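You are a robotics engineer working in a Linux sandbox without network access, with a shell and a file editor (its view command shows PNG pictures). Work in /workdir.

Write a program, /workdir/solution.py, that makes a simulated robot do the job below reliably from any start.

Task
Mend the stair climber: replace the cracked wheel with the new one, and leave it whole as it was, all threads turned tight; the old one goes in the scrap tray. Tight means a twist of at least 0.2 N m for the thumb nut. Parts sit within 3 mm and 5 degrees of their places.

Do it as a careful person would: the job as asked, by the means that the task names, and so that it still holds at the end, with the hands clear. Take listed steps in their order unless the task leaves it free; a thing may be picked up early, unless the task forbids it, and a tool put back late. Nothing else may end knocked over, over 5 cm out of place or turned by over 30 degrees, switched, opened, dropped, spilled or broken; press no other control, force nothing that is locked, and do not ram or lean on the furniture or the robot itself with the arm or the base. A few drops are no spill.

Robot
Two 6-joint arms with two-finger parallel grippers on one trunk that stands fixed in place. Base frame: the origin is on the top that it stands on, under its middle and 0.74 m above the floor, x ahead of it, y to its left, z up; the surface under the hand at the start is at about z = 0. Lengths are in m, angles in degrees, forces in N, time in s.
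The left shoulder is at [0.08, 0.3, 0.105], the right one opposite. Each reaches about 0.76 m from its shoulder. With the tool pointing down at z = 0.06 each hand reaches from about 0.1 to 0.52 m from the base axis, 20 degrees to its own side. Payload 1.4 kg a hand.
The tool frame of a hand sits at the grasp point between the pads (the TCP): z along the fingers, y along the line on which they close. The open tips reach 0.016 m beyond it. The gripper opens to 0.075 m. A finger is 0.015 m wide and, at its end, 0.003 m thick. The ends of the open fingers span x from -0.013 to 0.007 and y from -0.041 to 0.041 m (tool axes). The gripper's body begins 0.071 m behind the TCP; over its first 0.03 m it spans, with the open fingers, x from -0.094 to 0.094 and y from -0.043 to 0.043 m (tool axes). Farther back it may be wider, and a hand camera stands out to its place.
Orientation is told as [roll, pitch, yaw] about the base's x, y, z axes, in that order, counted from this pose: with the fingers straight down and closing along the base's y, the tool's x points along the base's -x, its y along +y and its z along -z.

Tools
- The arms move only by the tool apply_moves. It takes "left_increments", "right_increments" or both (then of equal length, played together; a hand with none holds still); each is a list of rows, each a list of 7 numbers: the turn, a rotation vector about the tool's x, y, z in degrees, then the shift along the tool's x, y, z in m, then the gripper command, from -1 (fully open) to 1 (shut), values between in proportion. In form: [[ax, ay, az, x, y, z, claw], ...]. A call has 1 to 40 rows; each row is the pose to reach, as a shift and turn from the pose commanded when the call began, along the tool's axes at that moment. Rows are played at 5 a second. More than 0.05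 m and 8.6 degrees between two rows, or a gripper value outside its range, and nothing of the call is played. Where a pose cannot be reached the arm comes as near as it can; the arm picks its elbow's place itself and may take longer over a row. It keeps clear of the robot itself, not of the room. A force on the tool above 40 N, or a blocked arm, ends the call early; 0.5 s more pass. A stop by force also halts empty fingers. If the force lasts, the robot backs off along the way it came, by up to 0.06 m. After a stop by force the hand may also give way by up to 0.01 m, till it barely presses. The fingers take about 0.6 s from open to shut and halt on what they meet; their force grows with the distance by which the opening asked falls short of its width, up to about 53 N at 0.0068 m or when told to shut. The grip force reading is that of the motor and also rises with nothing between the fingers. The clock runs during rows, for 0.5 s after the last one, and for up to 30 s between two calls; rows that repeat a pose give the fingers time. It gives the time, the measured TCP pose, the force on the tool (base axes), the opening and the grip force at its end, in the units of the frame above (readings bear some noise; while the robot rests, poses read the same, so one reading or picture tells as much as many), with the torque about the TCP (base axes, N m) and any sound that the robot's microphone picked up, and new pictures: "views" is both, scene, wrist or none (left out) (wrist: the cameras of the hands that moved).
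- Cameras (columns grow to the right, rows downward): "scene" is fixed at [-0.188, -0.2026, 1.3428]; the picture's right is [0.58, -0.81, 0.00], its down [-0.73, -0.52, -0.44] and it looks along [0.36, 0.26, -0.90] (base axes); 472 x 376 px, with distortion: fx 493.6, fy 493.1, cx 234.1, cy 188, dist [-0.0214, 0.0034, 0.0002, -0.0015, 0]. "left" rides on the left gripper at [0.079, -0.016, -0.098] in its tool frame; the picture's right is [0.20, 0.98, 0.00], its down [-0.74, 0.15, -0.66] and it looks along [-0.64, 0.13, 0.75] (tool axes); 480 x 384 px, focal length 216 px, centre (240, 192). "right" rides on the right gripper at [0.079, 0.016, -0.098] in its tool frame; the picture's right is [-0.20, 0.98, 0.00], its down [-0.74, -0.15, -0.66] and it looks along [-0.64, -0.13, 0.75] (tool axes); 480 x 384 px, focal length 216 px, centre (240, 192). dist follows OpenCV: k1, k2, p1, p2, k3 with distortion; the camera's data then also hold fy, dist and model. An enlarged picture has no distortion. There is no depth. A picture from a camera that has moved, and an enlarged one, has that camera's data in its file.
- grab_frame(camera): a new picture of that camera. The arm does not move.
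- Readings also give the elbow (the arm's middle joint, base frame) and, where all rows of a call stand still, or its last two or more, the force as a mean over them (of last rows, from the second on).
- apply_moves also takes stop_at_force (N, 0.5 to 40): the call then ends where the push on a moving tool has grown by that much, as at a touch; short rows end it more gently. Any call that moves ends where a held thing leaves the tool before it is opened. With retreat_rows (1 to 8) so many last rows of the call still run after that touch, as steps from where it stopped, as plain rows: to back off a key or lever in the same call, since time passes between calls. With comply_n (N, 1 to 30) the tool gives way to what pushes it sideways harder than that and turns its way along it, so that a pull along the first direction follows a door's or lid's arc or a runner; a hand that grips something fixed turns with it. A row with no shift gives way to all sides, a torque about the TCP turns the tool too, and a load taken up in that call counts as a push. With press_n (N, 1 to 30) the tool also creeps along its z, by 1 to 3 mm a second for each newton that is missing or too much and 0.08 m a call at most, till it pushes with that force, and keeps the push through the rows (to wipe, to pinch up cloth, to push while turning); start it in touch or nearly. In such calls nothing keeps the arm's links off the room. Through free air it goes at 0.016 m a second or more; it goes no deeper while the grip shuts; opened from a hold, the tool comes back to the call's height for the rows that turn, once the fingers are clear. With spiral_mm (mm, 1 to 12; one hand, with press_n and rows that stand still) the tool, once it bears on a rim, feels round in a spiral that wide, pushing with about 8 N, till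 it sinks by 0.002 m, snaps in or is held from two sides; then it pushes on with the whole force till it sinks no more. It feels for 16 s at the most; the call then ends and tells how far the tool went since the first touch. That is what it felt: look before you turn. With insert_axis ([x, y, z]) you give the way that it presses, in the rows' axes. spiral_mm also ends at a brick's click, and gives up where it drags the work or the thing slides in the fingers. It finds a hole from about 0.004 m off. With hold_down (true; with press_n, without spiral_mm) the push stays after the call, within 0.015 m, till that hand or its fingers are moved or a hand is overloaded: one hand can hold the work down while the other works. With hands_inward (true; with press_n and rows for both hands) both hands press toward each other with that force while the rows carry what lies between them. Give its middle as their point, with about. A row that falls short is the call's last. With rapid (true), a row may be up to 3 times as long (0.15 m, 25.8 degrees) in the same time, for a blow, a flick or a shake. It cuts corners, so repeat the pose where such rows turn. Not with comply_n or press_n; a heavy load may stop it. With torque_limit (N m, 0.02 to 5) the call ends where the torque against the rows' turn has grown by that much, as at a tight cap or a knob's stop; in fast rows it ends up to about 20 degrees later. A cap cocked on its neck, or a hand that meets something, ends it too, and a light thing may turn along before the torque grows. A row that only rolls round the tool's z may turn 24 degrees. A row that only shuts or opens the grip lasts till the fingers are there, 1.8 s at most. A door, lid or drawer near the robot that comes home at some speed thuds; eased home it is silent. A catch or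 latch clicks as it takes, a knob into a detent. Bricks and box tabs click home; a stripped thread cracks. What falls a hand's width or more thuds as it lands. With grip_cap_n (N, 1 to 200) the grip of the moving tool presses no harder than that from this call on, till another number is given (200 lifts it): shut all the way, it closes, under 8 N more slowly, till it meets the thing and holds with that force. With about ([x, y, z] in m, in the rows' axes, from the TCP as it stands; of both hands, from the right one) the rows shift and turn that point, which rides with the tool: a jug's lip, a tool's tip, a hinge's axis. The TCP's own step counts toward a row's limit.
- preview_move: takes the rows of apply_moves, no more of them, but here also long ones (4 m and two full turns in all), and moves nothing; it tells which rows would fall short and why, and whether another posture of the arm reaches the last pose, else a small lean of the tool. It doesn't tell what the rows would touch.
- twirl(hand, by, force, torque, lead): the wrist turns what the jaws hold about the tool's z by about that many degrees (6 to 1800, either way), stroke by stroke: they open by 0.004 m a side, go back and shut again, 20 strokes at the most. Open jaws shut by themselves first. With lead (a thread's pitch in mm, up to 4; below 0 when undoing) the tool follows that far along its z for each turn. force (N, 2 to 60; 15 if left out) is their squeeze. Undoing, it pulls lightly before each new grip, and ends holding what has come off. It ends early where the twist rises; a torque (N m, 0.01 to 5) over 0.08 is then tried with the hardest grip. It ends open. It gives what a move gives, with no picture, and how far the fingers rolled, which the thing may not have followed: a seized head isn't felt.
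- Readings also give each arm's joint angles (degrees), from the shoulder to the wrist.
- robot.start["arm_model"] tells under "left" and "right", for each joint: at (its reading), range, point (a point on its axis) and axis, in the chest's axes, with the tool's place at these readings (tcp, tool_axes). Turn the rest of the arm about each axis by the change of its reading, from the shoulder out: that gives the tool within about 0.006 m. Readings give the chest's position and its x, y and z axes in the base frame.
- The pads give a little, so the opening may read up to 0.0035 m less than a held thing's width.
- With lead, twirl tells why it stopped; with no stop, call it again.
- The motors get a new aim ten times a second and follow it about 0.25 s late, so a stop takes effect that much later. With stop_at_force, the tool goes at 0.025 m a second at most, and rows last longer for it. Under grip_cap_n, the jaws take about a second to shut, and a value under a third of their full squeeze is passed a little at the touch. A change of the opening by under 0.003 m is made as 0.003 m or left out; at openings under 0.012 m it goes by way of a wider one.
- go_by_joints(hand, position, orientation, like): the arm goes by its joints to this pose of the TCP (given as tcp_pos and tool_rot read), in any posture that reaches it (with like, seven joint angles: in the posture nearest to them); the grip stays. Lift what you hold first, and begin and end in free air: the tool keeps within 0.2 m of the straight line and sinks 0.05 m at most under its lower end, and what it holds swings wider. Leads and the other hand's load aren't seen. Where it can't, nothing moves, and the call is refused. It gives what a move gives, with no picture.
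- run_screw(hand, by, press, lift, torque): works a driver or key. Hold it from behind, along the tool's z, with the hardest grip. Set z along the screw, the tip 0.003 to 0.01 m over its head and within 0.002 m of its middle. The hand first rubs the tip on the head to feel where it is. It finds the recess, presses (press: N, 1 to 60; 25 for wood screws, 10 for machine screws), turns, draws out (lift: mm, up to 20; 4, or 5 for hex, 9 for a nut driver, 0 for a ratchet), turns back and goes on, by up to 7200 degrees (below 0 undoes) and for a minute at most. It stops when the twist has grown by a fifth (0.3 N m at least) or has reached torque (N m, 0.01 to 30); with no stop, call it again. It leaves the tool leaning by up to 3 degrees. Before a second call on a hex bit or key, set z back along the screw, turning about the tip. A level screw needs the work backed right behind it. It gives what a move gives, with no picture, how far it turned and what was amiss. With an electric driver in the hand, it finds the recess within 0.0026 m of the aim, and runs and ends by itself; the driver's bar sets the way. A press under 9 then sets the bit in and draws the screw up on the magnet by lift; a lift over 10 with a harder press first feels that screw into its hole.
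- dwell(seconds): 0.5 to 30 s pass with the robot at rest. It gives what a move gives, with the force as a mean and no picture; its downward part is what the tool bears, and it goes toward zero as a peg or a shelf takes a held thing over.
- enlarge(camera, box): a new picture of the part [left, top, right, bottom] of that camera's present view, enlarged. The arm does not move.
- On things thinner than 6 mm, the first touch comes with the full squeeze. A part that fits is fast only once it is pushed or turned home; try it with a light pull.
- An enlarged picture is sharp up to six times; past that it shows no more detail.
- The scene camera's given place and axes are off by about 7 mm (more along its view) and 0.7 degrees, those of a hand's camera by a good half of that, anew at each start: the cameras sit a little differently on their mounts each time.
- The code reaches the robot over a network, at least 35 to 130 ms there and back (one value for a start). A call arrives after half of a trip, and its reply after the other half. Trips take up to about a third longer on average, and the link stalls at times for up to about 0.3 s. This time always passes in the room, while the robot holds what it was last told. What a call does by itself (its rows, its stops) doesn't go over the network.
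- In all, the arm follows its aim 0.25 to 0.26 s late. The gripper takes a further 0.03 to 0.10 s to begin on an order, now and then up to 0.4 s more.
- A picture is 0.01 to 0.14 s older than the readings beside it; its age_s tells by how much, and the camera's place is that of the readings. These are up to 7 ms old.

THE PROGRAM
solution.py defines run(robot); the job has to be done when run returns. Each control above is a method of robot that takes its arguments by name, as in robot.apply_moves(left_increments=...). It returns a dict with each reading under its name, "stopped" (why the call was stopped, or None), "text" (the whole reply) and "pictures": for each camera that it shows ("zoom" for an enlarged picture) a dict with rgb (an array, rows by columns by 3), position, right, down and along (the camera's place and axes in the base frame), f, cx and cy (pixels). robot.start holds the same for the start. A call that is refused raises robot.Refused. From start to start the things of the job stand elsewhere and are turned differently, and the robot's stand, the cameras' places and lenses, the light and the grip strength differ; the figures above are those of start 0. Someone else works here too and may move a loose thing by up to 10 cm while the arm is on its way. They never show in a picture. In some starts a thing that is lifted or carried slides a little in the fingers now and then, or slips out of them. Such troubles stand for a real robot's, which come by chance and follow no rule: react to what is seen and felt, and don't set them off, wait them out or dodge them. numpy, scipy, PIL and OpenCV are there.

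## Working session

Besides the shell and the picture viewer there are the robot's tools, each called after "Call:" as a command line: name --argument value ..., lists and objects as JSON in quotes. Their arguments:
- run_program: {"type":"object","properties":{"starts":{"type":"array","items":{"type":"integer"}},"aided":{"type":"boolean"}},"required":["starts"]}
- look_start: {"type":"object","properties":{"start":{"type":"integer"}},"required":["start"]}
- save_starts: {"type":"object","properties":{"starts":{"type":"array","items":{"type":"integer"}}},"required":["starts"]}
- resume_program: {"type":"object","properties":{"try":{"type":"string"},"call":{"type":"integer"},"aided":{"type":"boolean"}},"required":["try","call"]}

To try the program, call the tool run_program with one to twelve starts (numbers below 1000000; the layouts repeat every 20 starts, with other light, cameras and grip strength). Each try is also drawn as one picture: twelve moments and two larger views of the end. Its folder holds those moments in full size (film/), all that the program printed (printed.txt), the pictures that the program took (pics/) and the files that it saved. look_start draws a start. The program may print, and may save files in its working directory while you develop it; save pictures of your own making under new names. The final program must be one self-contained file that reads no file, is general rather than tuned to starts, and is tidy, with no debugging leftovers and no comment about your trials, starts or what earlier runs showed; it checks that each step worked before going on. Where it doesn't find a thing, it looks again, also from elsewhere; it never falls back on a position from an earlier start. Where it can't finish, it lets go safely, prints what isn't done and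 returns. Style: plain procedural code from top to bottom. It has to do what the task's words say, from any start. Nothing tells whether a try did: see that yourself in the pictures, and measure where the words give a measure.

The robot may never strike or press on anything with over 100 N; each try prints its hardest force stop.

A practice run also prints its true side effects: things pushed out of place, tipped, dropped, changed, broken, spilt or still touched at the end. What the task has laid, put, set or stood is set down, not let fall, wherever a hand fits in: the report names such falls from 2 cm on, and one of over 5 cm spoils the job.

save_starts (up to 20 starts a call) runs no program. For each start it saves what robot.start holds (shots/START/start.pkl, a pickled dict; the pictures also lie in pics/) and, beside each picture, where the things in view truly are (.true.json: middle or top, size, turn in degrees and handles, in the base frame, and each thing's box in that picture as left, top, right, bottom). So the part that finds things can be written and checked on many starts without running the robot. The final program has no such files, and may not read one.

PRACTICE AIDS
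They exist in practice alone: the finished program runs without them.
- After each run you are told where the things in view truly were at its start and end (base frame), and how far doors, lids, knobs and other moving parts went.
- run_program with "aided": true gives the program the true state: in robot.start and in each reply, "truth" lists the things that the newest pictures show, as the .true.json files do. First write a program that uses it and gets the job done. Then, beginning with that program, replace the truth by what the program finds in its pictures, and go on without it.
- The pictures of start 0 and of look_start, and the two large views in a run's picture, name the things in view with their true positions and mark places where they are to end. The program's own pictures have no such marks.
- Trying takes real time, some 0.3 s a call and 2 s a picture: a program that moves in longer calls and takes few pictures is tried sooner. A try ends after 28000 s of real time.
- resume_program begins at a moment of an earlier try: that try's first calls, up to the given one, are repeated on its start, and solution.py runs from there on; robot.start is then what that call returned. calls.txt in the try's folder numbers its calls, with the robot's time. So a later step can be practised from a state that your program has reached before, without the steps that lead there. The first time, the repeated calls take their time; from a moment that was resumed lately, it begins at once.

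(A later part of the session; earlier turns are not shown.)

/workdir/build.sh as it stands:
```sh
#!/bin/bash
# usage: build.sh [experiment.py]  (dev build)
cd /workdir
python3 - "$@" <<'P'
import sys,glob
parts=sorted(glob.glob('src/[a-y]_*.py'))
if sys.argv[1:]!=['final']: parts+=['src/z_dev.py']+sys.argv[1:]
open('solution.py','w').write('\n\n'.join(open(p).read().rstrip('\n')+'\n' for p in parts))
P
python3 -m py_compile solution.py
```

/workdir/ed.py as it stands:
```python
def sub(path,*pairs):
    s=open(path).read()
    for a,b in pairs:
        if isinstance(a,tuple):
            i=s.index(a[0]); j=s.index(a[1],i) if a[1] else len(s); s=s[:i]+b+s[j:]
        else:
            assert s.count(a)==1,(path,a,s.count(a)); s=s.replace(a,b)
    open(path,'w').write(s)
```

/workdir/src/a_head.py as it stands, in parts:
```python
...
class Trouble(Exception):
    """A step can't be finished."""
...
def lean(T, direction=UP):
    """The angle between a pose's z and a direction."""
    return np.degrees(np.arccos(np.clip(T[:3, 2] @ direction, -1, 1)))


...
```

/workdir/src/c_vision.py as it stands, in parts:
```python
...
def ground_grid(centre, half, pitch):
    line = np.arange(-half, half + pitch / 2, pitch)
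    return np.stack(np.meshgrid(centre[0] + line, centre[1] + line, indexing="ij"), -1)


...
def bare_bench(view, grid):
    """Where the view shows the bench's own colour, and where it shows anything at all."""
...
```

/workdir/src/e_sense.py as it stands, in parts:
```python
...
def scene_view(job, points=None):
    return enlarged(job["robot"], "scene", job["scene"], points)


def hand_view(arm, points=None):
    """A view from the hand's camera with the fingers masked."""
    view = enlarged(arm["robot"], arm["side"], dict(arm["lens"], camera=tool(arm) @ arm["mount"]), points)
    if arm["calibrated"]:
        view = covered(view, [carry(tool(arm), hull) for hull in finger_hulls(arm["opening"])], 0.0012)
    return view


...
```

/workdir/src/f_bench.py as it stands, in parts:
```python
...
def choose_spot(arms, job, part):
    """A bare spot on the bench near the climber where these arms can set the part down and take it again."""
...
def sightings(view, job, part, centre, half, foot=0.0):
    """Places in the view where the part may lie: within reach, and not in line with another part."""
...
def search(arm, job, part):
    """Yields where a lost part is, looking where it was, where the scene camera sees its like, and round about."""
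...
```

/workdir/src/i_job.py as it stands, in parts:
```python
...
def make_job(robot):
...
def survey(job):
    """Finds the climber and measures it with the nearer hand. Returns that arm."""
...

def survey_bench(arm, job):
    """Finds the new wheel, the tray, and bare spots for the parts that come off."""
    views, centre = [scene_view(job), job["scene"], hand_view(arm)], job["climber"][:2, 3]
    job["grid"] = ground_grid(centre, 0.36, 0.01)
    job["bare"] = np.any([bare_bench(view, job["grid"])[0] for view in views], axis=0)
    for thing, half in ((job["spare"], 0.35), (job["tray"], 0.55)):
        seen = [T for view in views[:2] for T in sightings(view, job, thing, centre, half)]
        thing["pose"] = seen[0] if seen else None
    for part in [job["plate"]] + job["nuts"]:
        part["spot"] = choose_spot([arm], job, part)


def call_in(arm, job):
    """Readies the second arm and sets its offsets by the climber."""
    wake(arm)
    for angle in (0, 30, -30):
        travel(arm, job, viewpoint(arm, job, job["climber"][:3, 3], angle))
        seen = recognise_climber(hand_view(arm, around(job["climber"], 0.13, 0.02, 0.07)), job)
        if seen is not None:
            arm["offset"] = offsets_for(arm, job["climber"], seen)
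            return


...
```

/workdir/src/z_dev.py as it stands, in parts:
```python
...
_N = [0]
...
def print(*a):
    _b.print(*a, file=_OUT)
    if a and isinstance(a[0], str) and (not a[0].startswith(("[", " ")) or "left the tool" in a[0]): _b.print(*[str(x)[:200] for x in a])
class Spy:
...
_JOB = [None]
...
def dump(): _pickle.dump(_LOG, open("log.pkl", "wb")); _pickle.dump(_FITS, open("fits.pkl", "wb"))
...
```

```bash
cd /workdir; cat > t.py <<'E'
from ed import sub
sub('src/i_job.py',(('def survey_bench(','def call_in('),'''def survey_bench(arm, job):
    """Finds the new wheel, the tray, and bare spots for the parts that come off."""
    spare, centre = job["spare"], job["climber"][:2, 3]

    def sighted(thing, half):
        return next((T for view in scenes for T in sightings(view, job, thing, centre, half)), None)

    scenes, closer = [scene_view(job), job["scene"]], [hand_view(arm)]
    spare["pose"] = sighted(spare, 0.35)
    spare["pose"] = next(search(arm, job, spare), None)
    if spare["pose"] is None:
        raise Trouble("the new wheel can't be found")
    scenes.append(scene_view(job))
    closer.append(hand_view(arm))
    job["tray"]["pose"] = sighted(job["tray"], 0.55)
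    job["grid"] = ground_grid(centre, 0.36, 0.01)
    job["bare"] = np.any([bare_bench(view, job["grid"])[0] for view in scenes + closer], axis=0)
    for part in [job["plate"]] + job["nuts"]:
        part["spot"] = choose_spot([arm], job, part)


'''))
E
python3 t.py; sed -n '/^def make_out/,/^def search/p' src/f_bench.py | head -8
cat > exp/survey.py <<'E'
def run(robot):
    robot = Spy(robot); job = make_job(robot); _JOB[0] = job
    try:
        arm = survey(job); survey_bench(arm, job)
        tr = {t["name"]: np.array(t["centre"]) for r in [robot.start] + [l[2] for l in _LOG] for t in r.get("truth") or [] if "centre" in t and (t["name"] != "wheel" or t["centre"][2] < 0.03)}
        off = job["climber"][:2, 3] - tr["star plate"][:2]
        print("RES calls", _N[0], "spare err", (job["spare"]["pose"][:2, 3] - off - tr["wheel"][:2]) * 1000, "lean %.0f" % lean(job["spare"]["pose"]), "tray err", None if job["tray"]["pose"] is None else (job["tray"]["pose"][:2, 3] - off - tr["scrap tray"][:2]) * 1000)
    except Trouble as t: print("Stopped:", t)
    finally: dump()
E
./build.sh exp/survey.py
```

```text
def make_out(arm, job, part, place):
    """The pose near this one at which the hand's camera makes out the part, on the bench or the climber, or None."""
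    kind, view = part["kind"], past_load(arm, hand_view(arm))
    guesses = [T for foot in (0.0, 0.035, 0.07) for T in sightings(view, job, part, place[:3, 3], 0.18, foot)
               if foot == 0 or distance(T[:3, 3], job["climber"][:3, 3]) < 0.13] + [place]
    if part["seat"] is not None and distance(place[:3, 3], (job["climber"] @ part["seat"])[:3, 3]) < 0.03:
        guesses.insert(0, job["climber"] @ part["seat"])
    # The climber's lower star looks much like the plate.
```

Call:
run_program --starts '[154,147,151,153,140,155,143,144]' --aided true

```text
start 154: the program ran to its end; ended at 163 s after 172 calls; force stops 0; side effects: none; picture: runs/032_start154/film.png
truly, at the start (base frame, m): wheel middle [0.32, -0.262, 0.02], turned -116.0 degrees; wheel middle [0.389, -0.09, 0.045], turned -90.0 degrees; wheel middle [0.308, -0.043, 0.045], turned -90.0 degrees; star plate middle [0.348, -0.09, 0.08], turned -90.0 degrees; thumb nut middle [0.389, -0.09, 0.078], turned -90.0 degrees; thumb nut middle [0.308, -0.043, 0.078], turned -90.0 degrees; thumb nut middle [0.308, -0.137, 0.078], turned -90.0 degrees; cracked wheel middle [0.308, -0.137, 0.045], turned -90.0 degrees; scrap tray top [0.33, -0.425, 0.004], turned -90.0 degrees; scrap tray middle [0.33, -0.425, 0.018], turned -90.0 degrees; stock carton middle [0.475, 0.475, 0.025], turned -91.0 degrees; stock carton middle [0.285, 0.475, 0.025], turned -89.0 degrees; leaflet middle [0.561, -0.071, 0.133], turned -89.0 degrees; stock carton middle [0.665, 0.475, 0.025], turned -89.0 degrees; stock carton middle [0.475, -0.655, 0.025], turned -89.0 degrees; stock carton middle [0.285, -0.655, 0.025], turned -91.0 degrees
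truly, at the end (base frame, m): wheel middle [0.32, -0.262, 0.02], turned -116.0 degrees; wheel middle [0.389, -0.09, 0.045], turned -90.0 degrees; wheel middle [0.308, -0.043, 0.045], turned -90.0 degrees; star plate middle [0.348, -0.09, 0.08], turned -90.0 degrees; thumb nut middle [0.389, -0.09, 0.078], turned -90.0 degrees; thumb nut middle [0.308, -0.043, 0.078], turned -90.0 degrees; thumb nut middle [0.308, -0.137, 0.078], turned -90.0 degrees; cracked wheel middle [0.308, -0.137, 0.045], turned -90.0 degrees; scrap tray top [0.33, -0.425, 0.004], turned -90.0 degrees; stock carton middle [0.475, 0.475, 0.025], turned -91.0 degrees; stock carton middle [0.285, 0.475, 0.025], turned -89.0 degrees; scrap tray middle [0.33, -0.425, 0.018], turned -90.0 degrees; leaflet middle [0.561, -0.071, 0.133], turned -89.0 degrees; stock carton middle [0.665, 0.475, 0.025], turned -89.0 degrees
RES calls 172 spare err [12.51 -5.99] lean 0 tray err [14.  1.]

start 147: the program ran to its end; ended at 11 s after 13 calls; force stops 0; side effects: none; picture: runs/032_start147/film.png
truly, at the start (base frame, m): wheel middle [0.346, -0.249, 0.02], turned -6.0 degrees; wheel middle [0.339, -0.09, 0.045], turned -90.0 degrees; wheel middle [0.258, -0.043, 0.045], turned -90.0 degrees; star plate middle [0.298, -0.09, 0.08], turned -90.0 degrees; thumb nut middle [0.339, -0.09, 0.078], turned -90.0 degrees; thumb nut middle [0.258, -0.043, 0.078], turned -90.0 degrees; thumb nut middle [0.258, -0.137, 0.078], turned -90.0 degrees; cracked wheel middle [0.258, -0.137, 0.045], turned -90.0 degrees; scrap tray top [0.28, -0.425, 0.004], turned -90.0 degrees; stock carton middle [0.425, 0.475, 0.025], turned -91.0 degrees; scrap tray middle [0.28, -0.425, 0.018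], turned -90.0 degrees; stock carton middle [0.235, 0.475, 0.025], turned -89.0 degrees; stock carton middle [0.615, 0.475, 0.025], turned -89.0 degrees; leaflet middle [0.581, 0.001, 0.133], turned -94.0 degrees; stock carton middle [0.425, -0.655, 0.025], turned -89.0 degrees; stock carton middle [0.235, -0.655, 0.025], turned -91.0 degrees
truly, at the end (base frame, m): wheel middle [0.346, -0.249, 0.02], turned -6.0 degrees; wheel middle [0.339, -0.09, 0.045], turned -90.0 degrees; wheel middle [0.258, -0.043, 0.045], turned -90.0 degrees; star plate middle [0.298, -0.09, 0.08], turned -90.0 degrees; thumb nut middle [0.339, -0.09, 0.078], turned -90.0 degrees; thumb nut middle [0.258, -0.043, 0.078], turned -90.0 degrees; thumb nut middle [0.258, -0.137, 0.078], turned -90.0 degrees; cracked wheel middle [0.258, -0.137, 0.045], turned -90.0 degrees; scrap tray top [0.28, -0.425, 0.004], turned -90.0 degrees; stock carton middle [0.425, 0.475, 0.025], turned -91.0 degrees; leaflet middle [0.581, 0.001, 0.133], turned -94.0 degrees; stock carton middle [0.235, 0.475, 0.025], turned -89.0 degrees; stock carton middle [0.615, 0.475, 0.025], turned -89.0 degrees; scrap tray middle [0.28, -0.425, 0.018], turned -90.0 degrees
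RES calls 13 spare err [ 3.3  -2.87] lean 1 tray err [ 12.5 -11. ]

start 151: the program ran to its end; ended at 10 s after 13 calls; force stops 0; side effects: none; picture: runs/032_start151/film.png
truly, at the start (base frame, m): wheel middle [0.399, -0.298, 0.02], turned 66.0 degrees; wheel middle [0.389, -0.14, 0.045], turned -90.0 degrees; wheel middle [0.308, -0.093, 0.045], turned -90.0 degrees; star plate middle [0.348, -0.14, 0.08], turned -90.0 degrees; thumb nut middle [0.389, -0.14, 0.078], turned -90.0 degrees; thumb nut middle [0.308, -0.093, 0.078], turned -90.0 degrees; thumb nut middle [0.308, -0.187, 0.078], turned -90.0 degrees; cracked wheel middle [0.308, -0.187, 0.045], turned -90.0 degrees; scrap tray top [0.33, -0.475, 0.004], turned -90.0 degrees; stock carton middle [0.475, 0.425, 0.025], turned -91.0 degrees; stock carton middle [0.285, 0.425, 0.025], turned -89.0 degrees; scrap tray middle [0.33, -0.475, 0.018], turned -90.0 degrees; stock carton middle [0.665, 0.425, 0.025], turned -89.0 degrees; leaflet middle [0.633, -0.059, 0.133], turned -86.0 degrees; stock carton middle [0.475, -0.705, 0.025], turned -89.0 degrees; stock carton middle [0.285, -0.705, 0.025], turned -91.0 degrees
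truly, at the end (base frame, m): wheel middle [0.399, -0.298, 0.02], turned 66.0 degrees; wheel middle [0.389, -0.14, 0.045], turned -90.0 degrees; wheel middle [0.308, -0.093, 0.045], turned -90.0 degrees; star plate middle [0.348, -0.14, 0.08], turned -90.0 degrees; thumb nut middle [0.389, -0.14, 0.078], turned -90.0 degrees; thumb nut middle [0.308, -0.093, 0.078], turned -90.0 degrees; thumb nut middle [0.308, -0.187, 0.078], turned -90.0 degrees; cracked wheel middle [0.308, -0.187, 0.045], turned -90.0 degrees; scrap tray top [0.33, -0.475, 0.004], turned -90.0 degrees; stock carton middle [0.475, 0.425, 0.025], turned -91.0 degrees; stock carton middle [0.285, 0.425, 0.025], turned -89.0 degrees; stock carton middle [0.665, 0.425, 0.025], turned -89.0 degrees; leaflet middle [0.633, -0.059, 0.133], turned -86.0 degrees; scrap tray middle [0.33, -0.475, 0.018], turned -90.0 degrees
RES calls 13 spare err [25.92  5.78] lean 0 tray err [11.   2.5]

start 153: the program ran to its end; ended at 14 s after 12 calls; force stops 0; side effects: none; picture: runs/032_start153/film.png
truly, at the start (base frame, m): wheel middle [0.396, -0.007, 0.02], turned -1.0 degrees; wheel middle [0.268, 0.07, 0.045], turned -45.0 degrees; wheel middle [0.178, 0.046, 0.045], turned -45.0 degrees; star plate middle [0.239, 0.041, 0.08], turned -45.0 degrees; thumb nut middle [0.268, 0.07, 0.078], turned -45.0 degrees; thumb nut middle [0.178, 0.046, 0.078], turned -45.0 degrees; thumb nut middle [0.244, -0.02, 0.078], turned -45.0 degrees; cracked wheel middle [0.244, -0.02, 0.045], turned -45.0 degrees; scrap tray top [0.463, -0.209, 0.004], turned -45.0 degrees; scrap tray middle [0.463, -0.209, 0.018], turned -45.0 degrees; stock carton middle [0.594, -0.403, 0.025],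 turned -46.0 degrees; stock carton middle [0.064, 0.665, 0.025], turned -44.0 degrees; stock carton middle [0.728, -0.269, 0.025], turned -44.0 degrees; stock carton middle [-0.071, 0.53, 0.025], turned -46.0 degrees; leaflet middle [0.481, 0.177, 0.133], turned -50.0 degrees
truly, at the end (base frame, m): wheel middle [0.396, -0.007, 0.02], turned -1.0 degrees; wheel middle [0.268, 0.07, 0.045], turned -45.0 degrees; wheel middle [0.178, 0.046, 0.045], turned -45.0 degrees; star plate middle [0.239, 0.041, 0.08], turned -45.0 degrees; thumb nut middle [0.268, 0.07, 0.078], turned -45.0 degrees; thumb nut middle [0.178, 0.046, 0.078], turned -45.0 degrees; thumb nut middle [0.244, -0.02, 0.078], turned -45.0 degrees; cracked wheel middle [0.244, -0.02, 0.045], turned -45.0 degrees; scrap tray top [0.463, -0.209, 0.004], turned -45.0 degrees; scrap tray middle [0.463, -0.209, 0.018], turned -45.0 degrees; leaflet middle [0.481, 0.177, 0.133], turned -50.0 degrees; stock carton middle [0.594, -0.403, 0.025], turned -46.0 degrees; stock carton middle [0.728, -0.269, 0.025], turned -44.0 degrees
RES calls 12 spare err [11.02 12.3 ] lean 0 tray err [ 6.  13.5]

start 140: the program ran to its end; ended at 11 s after 12 calls; force stops 0; side effects: none; picture: runs/032_start140/film.png
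truly, at the start (base frame, m): wheel middle [0.15, 0.097, 0.02], turned 31.0 degrees; wheel middle [0.389, 0.21, 0.045], turned -90.0 degrees; wheel middle [0.308, 0.257, 0.045], turned -90.0 degrees; star plate middle [0.348, 0.21, 0.08], turned -90.0 degrees; thumb nut middle [0.389, 0.21, 0.078], turned -90.0 degrees; thumb nut middle [0.308, 0.257, 0.078], turned -90.0 degrees; thumb nut middle [0.308, 0.163, 0.078], turned -90.0 degrees; cracked wheel middle [0.308, 0.163, 0.045], turned -90.0 degrees; scrap tray top [0.33, -0.125, 0.004], turned -90.0 degrees; stock carton middle [0.475, -0.355, 0.025], turned -89.0 degrees; stock carton middle [0.285, -0.355, 0.025], turned -91.0 degrees; scrap tray middle [0.33, -0.125, 0.018], turned -90.0 degrees; stock carton middle [0.665, -0.355, 0.025], turned -91.0 degrees; leaflet middle [0.645, 0.123, 0.133], turned -91.0 degrees
truly, at the end (base frame, m): wheel middle [0.15, 0.097, 0.02], turned 31.0 degrees; wheel middle [0.389, 0.21, 0.045], turned -90.0 degrees; wheel middle [0.308, 0.257, 0.045], turned -90.0 degrees; star plate middle [0.348, 0.21, 0.08], turned -90.0 degrees; thumb nut middle [0.389, 0.21, 0.078], turned -90.0 degrees; thumb nut middle [0.308, 0.257, 0.078], turned -90.0 degrees; thumb nut middle [0.308, 0.163, 0.078], turned -90.0 degrees; cracked wheel middle [0.308, 0.163, 0.045], turned -90.0 degrees; scrap tray top [0.33, -0.125, 0.004], turned -90.0 degrees; stock carton middle [0.475, -0.355, 0.025], turned -89.0 degrees; stock carton middle [0.285, -0.355, 0.025], turned -91.0 degrees; scrap tray middle [0.33, -0.125, 0.018], turned -90.0 degrees; stock carton middle [0.665, -0.355, 0.025], turned -91.0 degrees
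RES calls 12 spare err [ 7.13 -3.61] lean 1 tray err [14.  7.]

start 155: the program ran to its end; ended at 11 s after 12 calls; force stops 0; side effects: none; picture: runs/032_start155/film.png
truly, at the start (base frame, m): wheel middle [0.127, -0.159, 0.02], turned -58.0 degrees; wheel middle [0.389, -0.09, 0.045], turned -90.0 degrees; wheel middle [0.308, -0.043, 0.045], turned -90.0 degrees; star plate middle [0.348, -0.09, 0.08], turned -90.0 degrees; thumb nut middle [0.389, -0.09, 0.078], turned -90.0 degrees; thumb nut middle [0.308, -0.043, 0.078], turned -90.0 degrees; thumb nut middle [0.308, -0.137, 0.078], turned -90.0 degrees; cracked wheel middle [0.308, -0.137, 0.045], turned -90.0 degrees; scrap tray top [0.33, -0.425, 0.004], turned -90.0 degrees; scrap tray middle [0.33, -0.425, 0.018], turned -90.0 degrees; stock carton middle [0.475, 0.475, 0.025], turned -91.0 degrees; stock carton middle [0.285, 0.475, 0.025], turned -89.0 degrees; leaflet middle [0.629, -0.105, 0.133], turned -87.0 degrees; stock carton middle [0.665, 0.475, 0.025], turned -89.0 degrees; stock carton middle [0.475, -0.655, 0.025], turned -89.0 degrees; stock carton middle [0.285, -0.655, 0.025], turned -91.0 degrees
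truly, at the end (base frame, m): wheel middle [0.127, -0.159, 0.02], turned -58.0 degrees; wheel middle [0.389, -0.09, 0.045], turned -90.0 degrees; wheel middle [0.308, -0.043, 0.045], turned -90.0 degrees; star plate middle [0.348, -0.09, 0.08], turned -90.0 degrees; thumb nut middle [0.389, -0.09, 0.078], turned -90.0 degrees; thumb nut middle [0.308, -0.043, 0.078], turned -90.0 degrees; thumb nut middle [0.308, -0.137, 0.078], turned -90.0 degrees; cracked wheel middle [0.308, -0.137, 0.045], turned -90.0 degrees; scrap tray top [0.33, -0.425, 0.004], turned -90.0 degrees; stock carton middle [0.475, 0.475, 0.025], turned -91.0 degrees; stock carton middle [0.285, 0.475, 0.025], turned -89.0 degrees; stock carton middle [0.665, 0.475, 0.025], turned -89.0 degrees; scrap tray middle [0.33, -0.425, 0.018], turned -90.0 degrees
RES calls 12 spare err [11.69 -0.98] lean 1 tray err [12.5  2.5]

start 143: the program ran to its end; ended at 11 s after 12 calls; force stops 0; side effects: none; picture: runs/032_start143/film.png
truly, at the start (base frame, m): wheel middle [0.137, 0.095, 0.02], turned 0.0 degrees; wheel middle [0.389, 0.21, 0.045], turned -90.0 degrees; wheel middle [0.308, 0.257, 0.045], turned -90.0 degrees; star plate middle [0.348, 0.21, 0.08], turned -90.0 degrees; thumb nut middle [0.389, 0.21, 0.078], turned -90.0 degrees; thumb nut middle [0.308, 0.257, 0.078], turned -90.0 degrees; thumb nut middle [0.308, 0.163, 0.078], turned -90.0 degrees; cracked wheel middle [0.308, 0.163, 0.045], turned -90.0 degrees; scrap tray top [0.33, -0.125, 0.004], turned -90.0 degrees; stock carton middle [0.475, -0.355, 0.025], turned -89.0 degrees; stock carton middle [0.285, -0.355, 0.025], turned -91.0 degrees; leaflet middle [0.57, 0.32, 0.133], turned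 -89.0 degrees; scrap tray middle [0.33, -0.125, 0.018], turned -90.0 degrees; stock carton middle [0.665, -0.355, 0.025], turned -91.0 degrees; remote middle [0.355, -0.687, 0.008], turned 15.0 degrees; battery middle [0.26, -0.687, 0.009], turned 9.0 degrees
truly, at the end (base frame, m): wheel middle [0.137, 0.095, 0.02], turned 0.0 degrees; wheel middle [0.389, 0.21, 0.045], turned -90.0 degrees; wheel middle [0.308, 0.257, 0.045], turned -90.0 degrees; star plate middle [0.348, 0.21, 0.08], turned -90.0 degrees; thumb nut middle [0.389, 0.21, 0.078], turned -90.0 degrees; thumb nut middle [0.308, 0.257, 0.078], turned -90.0 degrees; thumb nut middle [0.308, 0.163, 0.078], turned -90.0 degrees; cracked wheel middle [0.308, 0.163, 0.045], turned -90.0 degrees; scrap tray top [0.33, -0.125, 0.004], turned -90.0 degrees; stock carton middle [0.475, -0.355, 0.025], turned -89.0 degrees; stock carton middle [0.285, -0.355, 0.025], turned -91.0 degrees; scrap tray middle [0.33, -0.125, 0.018], turned -90.0 degrees; stock carton middle [0.665, -0.355, 0.025], turned -91.0 degrees; remote middle [0.355, -0.687, 0.008], turned 15.0 degrees; battery middle [0.26, -0.687, 0.009], turned 9.0 degrees
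RES calls 12 spare err [ 9.1  -1.98] lean 1 tray err [20.  -0.5]

start 144: the program ran to its end; ended at 289 s after 264 calls; force stops 0; side effects: none; picture: runs/032_start144/film.png
truly, at the start (base frame, m): wheel middle [0.275, -0.266, 0.02], turned 58.0 degrees; wheel middle [0.389, -0.09, 0.045], turned -90.0 degrees; wheel middle [0.308, -0.043, 0.045], turned -90.0 degrees; star plate middle [0.348, -0.09, 0.08], turned -90.0 degrees; thumb nut middle [0.389, -0.09, 0.078], turned -90.0 degrees; thumb nut middle [0.308, -0.043, 0.078], turned -90.0 degrees; thumb nut middle [0.308, -0.137, 0.078], turned -90.0 degrees; cracked wheel middle [0.308, -0.137, 0.045], turned -90.0 degrees; scrap tray top [0.33, -0.425, 0.004], turned -90.0 degrees; scrap tray middle [0.33, -0.425, 0.018], turned -90.0 degrees; stock carton middle [0.475, 0.475, 0.025], turned -91.0 degrees; stock carton middle [0.285, 0.475, 0.025], turned -89.0 degrees; leaflet middle [0.59, -0.049, 0.133], turned -76.0 degrees; stock carton middle [0.665, 0.475, 0.025], turned -89.0 degrees; stock carton middle [0.475, -0.655, 0.025], turned -89.0 degrees; stock carton middle [0.285, -0.655, 0.025], turned -91.0 degrees
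truly, at the end (base frame, m): wheel middle [0.275, -0.266, 0.02], turned 58.0 degrees; wheel middle [0.389, -0.09, 0.045], turned -90.0 degrees; wheel middle [0.308, -0.043, 0.045], turned -90.0 degrees; star plate middle [0.348, -0.09, 0.08], turned -90.0 degrees; thumb nut middle [0.389, -0.09, 0.078], turned -90.0 degrees; thumb nut middle [0.308, -0.043, 0.078], turned -90.0 degrees; thumb nut middle [0.308, -0.137, 0.078], turned -90.0 degrees; cracked wheel middle [0.308, -0.137, 0.045], turned -90.0 degrees; scrap tray top [0.33, -0.425, 0.004], turned -90.0 degrees; stock carton middle [0.475, 0.475, 0.025], turned -91.0 degrees; stock carton middle [0.285, 0.475, 0.025], turned -89.0 degrees; scrap tray middle [0.33, -0.425, 0.018], turned -90.0 degrees; stock carton middle [0.665, 0.475, 0.025], turned -89.0 degrees; leaflet middle [0.59, -0.049, 0.133], turned -76.0 degrees
RES calls 264 spare err [11.96 -3.02] lean 0 tray err [15.5 -0.5]
```

```bash
cd /workdir; for s in 154 144; do grep -E "travel|fallen|make_out" runs/032_start$s/log.txt | cut -c1-130 | head -16; grep -c make_out runs/032_start$s/log.txt; grep -E "travel" runs/032_start$s/log.txt | cut -c1-60 | awk '{printf "%s %s %s | ", $1,$6,$7} END{print ""}'; done
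python3 - <<'E'
import cv2,glob,numpy as np,os
ims=[]
for s in (154,144):
    fs=sorted(glob.glob('/workdir/runs/032_start%d/pics/*.png'%s),key=lambda f:int(os.path.basename(f).split('_')[0]))
    fs=[f for f in fs if 'zoom' in f]
    ims+=[cv2.resize(cv2.imread(f),(480,384)) for f in (fs[2],fs[3],fs[4])]
cv2.imwrite('/workdir/m.png',np.vstack([np.hstack(ims[:3]),np.hstack(ims[3:])]))
E
```

```text
[4 t6]   travel   | tcp [328.9 -94.1 145.9] yaw 37.3 lean 0.1 w 49.9 F [-1.4, -1.7, -1.4] Mz 0.04 
[8 t10]   travel   | tcp [381.56 -51.47 149.73] yaw 37.6 lean 9.3 w 49.9 F [-4.4, -3.5, -2.1] Mz 0.0 
[11 t13]       fallen [426.18 -58.12   0.  ] best 0.19 [411.04 -95.25  19.64] lean 76 all 76:0.19 24:0.15 72:0.14 55:0.12 26:0.12 
[12 t18]       fallen [406.93 -51.12   0.  ] best 0.15 [410.73 -95.91  21.34] lean 77 all 77:0.15 58:0.12 75:0.12 50:0.11 49:0.09 
[13 t20]       fallen [396.43 -61.62  35.  ] best 0.20 [399.96 -92.46  24.47] lean 11 all 11:0.20 39:0.17 36:0.15 0:0.12 72:0.12 2
[14 t22]       fallen [368.43 -66.87  35.  ] best 0.15 [ 377.92 -103.38   57.4 ] lean 52 all 52:0.15 0:0.13 53:0.11 38:0.10 78:0.0
[15 t25]       fallen [373.68 -68.62  70.  ] best 0.16 [356.44 -75.98  92.73] lean 45 all 45:0.16 18:0.13 84:0.13 80:0.13 50:0.13 
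[16 t26]       fallen [539.68 102.63   0.  ] best 0.26 [543.03  88.87   4.83] lean 22 all 22:0.26 20:0.24 30:0.22 28:0.20 1:0.19 1
[16 t26]   make_out new wheel None 
[18 t29]   travel   | tcp [396.23 -57.21 149.72] yaw 35.9 lean 10.1 w 49.9 F [-4.3, -2.7, -3.1] Mz -0.01 
[21 t32]       fallen [ 472.93 -172.37    0.  ] best 0.25 [ 436.96 -173.42    5.48] lean 54 all 54:0.25 86:0.19 54:0.17 1:0.16 34:
[22 t34]       fallen [353.93 -39.37   0.  ] best 0.13 [317.78 -39.91  20.89] lean 52 all 52:0.13 77:0.09 41:0.08 44:0.07 16:0.07 
[23 t36]       fallen [ 427.43 -114.62    0.  ] best 0.20 [415.47 -73.16  27.35] lean 84 all 84:0.20 80:0.12 49:0.12 82:0.11 49:0.
[24 t38]       fallen [ 495.68 -161.87    0.  ] best 0.19 [ 495.89 -205.8    14.17] lean 75 all 75:0.19 27:0.18 0:0.17 53:0.16 53:
[25 t40]       fallen [ 404.68 -112.87   35.  ] best 0.28 [388.41 -73.57  55.83] lean 84 all 84:0.28 1:0.12 47:0.11 47:0.10 76:0.1
[26 t42]       fallen [346.93 -51.62  35.  ] best 0.14 [372.84 -90.79  60.7 ] lean 77 all 77:0.14 49:0.12 56:0.12 78:0.12 25:0.12 
12
[4 [328.9 -94.1 | [8 [381.56 -51.47 | [18 [396.23 -57.21 | [34 [400.69 -60.02 | [50 [384.63 -48.06 | [60 [357.45 -44. | [74 [390.97 -49.47 | [90 [398.47 -90.97 | [105 [322.41 -2.88 | [122 [373.21 -31.77 | [135 [ 398.6 | [151 [400.05 -79.19 | [168 [ 291.38 | 
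[4 t6]   travel   | tcp [ 332.7 -105.   150.6] yaw 35.5 lean 0.7 w 50.0 F [-4.2, -2.6, -2.4] Mz -0.07 
[8 t10]   travel   | tcp [306.8  -95.01 146.3 ] yaw 39.5 lean 0.5 w 50.0 F [3.4, 2.7, 1.6] Mz -0.01 
[11 t14]       fallen [370.84 -56.04   0.  ] best 0.15 [340.35 -69.06   9.63] lean 55 all 55:0.15 19:0.14 82:0.12 23:0.11 71:0.11 
[12 t19]       fallen [283.34  -8.79   0.  ] best 0.14 [258.38  16.92  26.42] lean 92 all 92:0.14 82:0.10 54:0.07 45:0.07 79:0.07 
[13 t22]       fallen [300.84 -96.29   0.  ] best 0.12 [ 298.78 -102.53    8.13] lean 1 all 1:0.12 81:0.10 31:0.09 81:0.09 76:0.08
[14 t24]       fallen [400.59 -54.29   0.  ] best 0.15 [384.41 -84.53  14.16] lean 57 all 57:0.15 49:0.14 81:0.12 21:0.10 49:0.09 
[15 t27]       fallen [348.09 -70.04  35.  ] best 0.14 [348.57 -97.29  32.42] lean 18 all 18:0.14 26:0.12 75:0.11 36:0.11 1:0.11 8
[16 t29]       fallen [276.34 -29.79  35.  ] best 0.15 [309.4  -50.69  52.42] lean 50 all 50:0.15 32:0.10 92:0.07 82:0.07 82:0.07 
[17 t32]       fallen [ 288.59 -101.54   35.  ] best 0.12 [273.29 -79.75  77.33] lean 81 all 81:0.12 28:0.11 58:0.10 47:0.09 55:0.
[18 t34]       fallen [262.34 -45.54  35.  ] best 0.11 [291.   -70.91  63.61] lean 87 all 87:0.11 84:0.11 83:0.11 47:0.09 87:0.09 
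[19 t36]       fallen [ 278.09 -108.54   70.  ] best 0.15 [317.72 -98.51 113.38] lean 83 all 83:0.15 54:0.15 1:0.14 44:0.13 80:0.1
[20 t38]       fallen [258.84 -59.54  70.  ] best 0.13 [249.05 -88.32  97.73] lean 83 all 83:0.13 82:0.11 28:0.10 53:0.10 51:0.09 
[21 t40]       fallen [ 316.59 -122.54   70.  ] best 0.14 [ 277.51 -110.8    91.69] lean 72 all 72:0.14 52:0.13 82:0.12 77:0.10 51
[22 t42]       fallen [305.84 -93.04   0.  ] best 0.10 [345.17 -88.94  33.85] lean 76 all 76:0.10 82:0.09 81:0.08 1:0.08 32:0.07 7
[22 t42]   make_out new wheel None 
[24 t45]   travel   | tcp [379.04 -59.97 153.1 ] yaw 36.7 lean 6.6 w 50.0 F [-4.7, -2.8, -2.8] Mz 0.03 
17
[4 [ 332.7 | [8 [306.8 -95.01 | [24 [379.04 -59.97 | [40 [386.01 -31.95 | [53 [337.84 -48.88 | [67 [386.16 -46.15 | [83 [379.51 -81.21 | [100 [309.05 -9.28 | [116 [ 382.42 | [132 [382.18 -80.73 | [149 [382.43 -48.54 | [164 [ 384.54 | [181 [385.2 -54.05 | [197 [384.13 -51.73 | [213 [383.71 -91.99 | [230 [337.93 6.58 | [244 [226.41 -35.45 | [260 [ 222.83 | 
```

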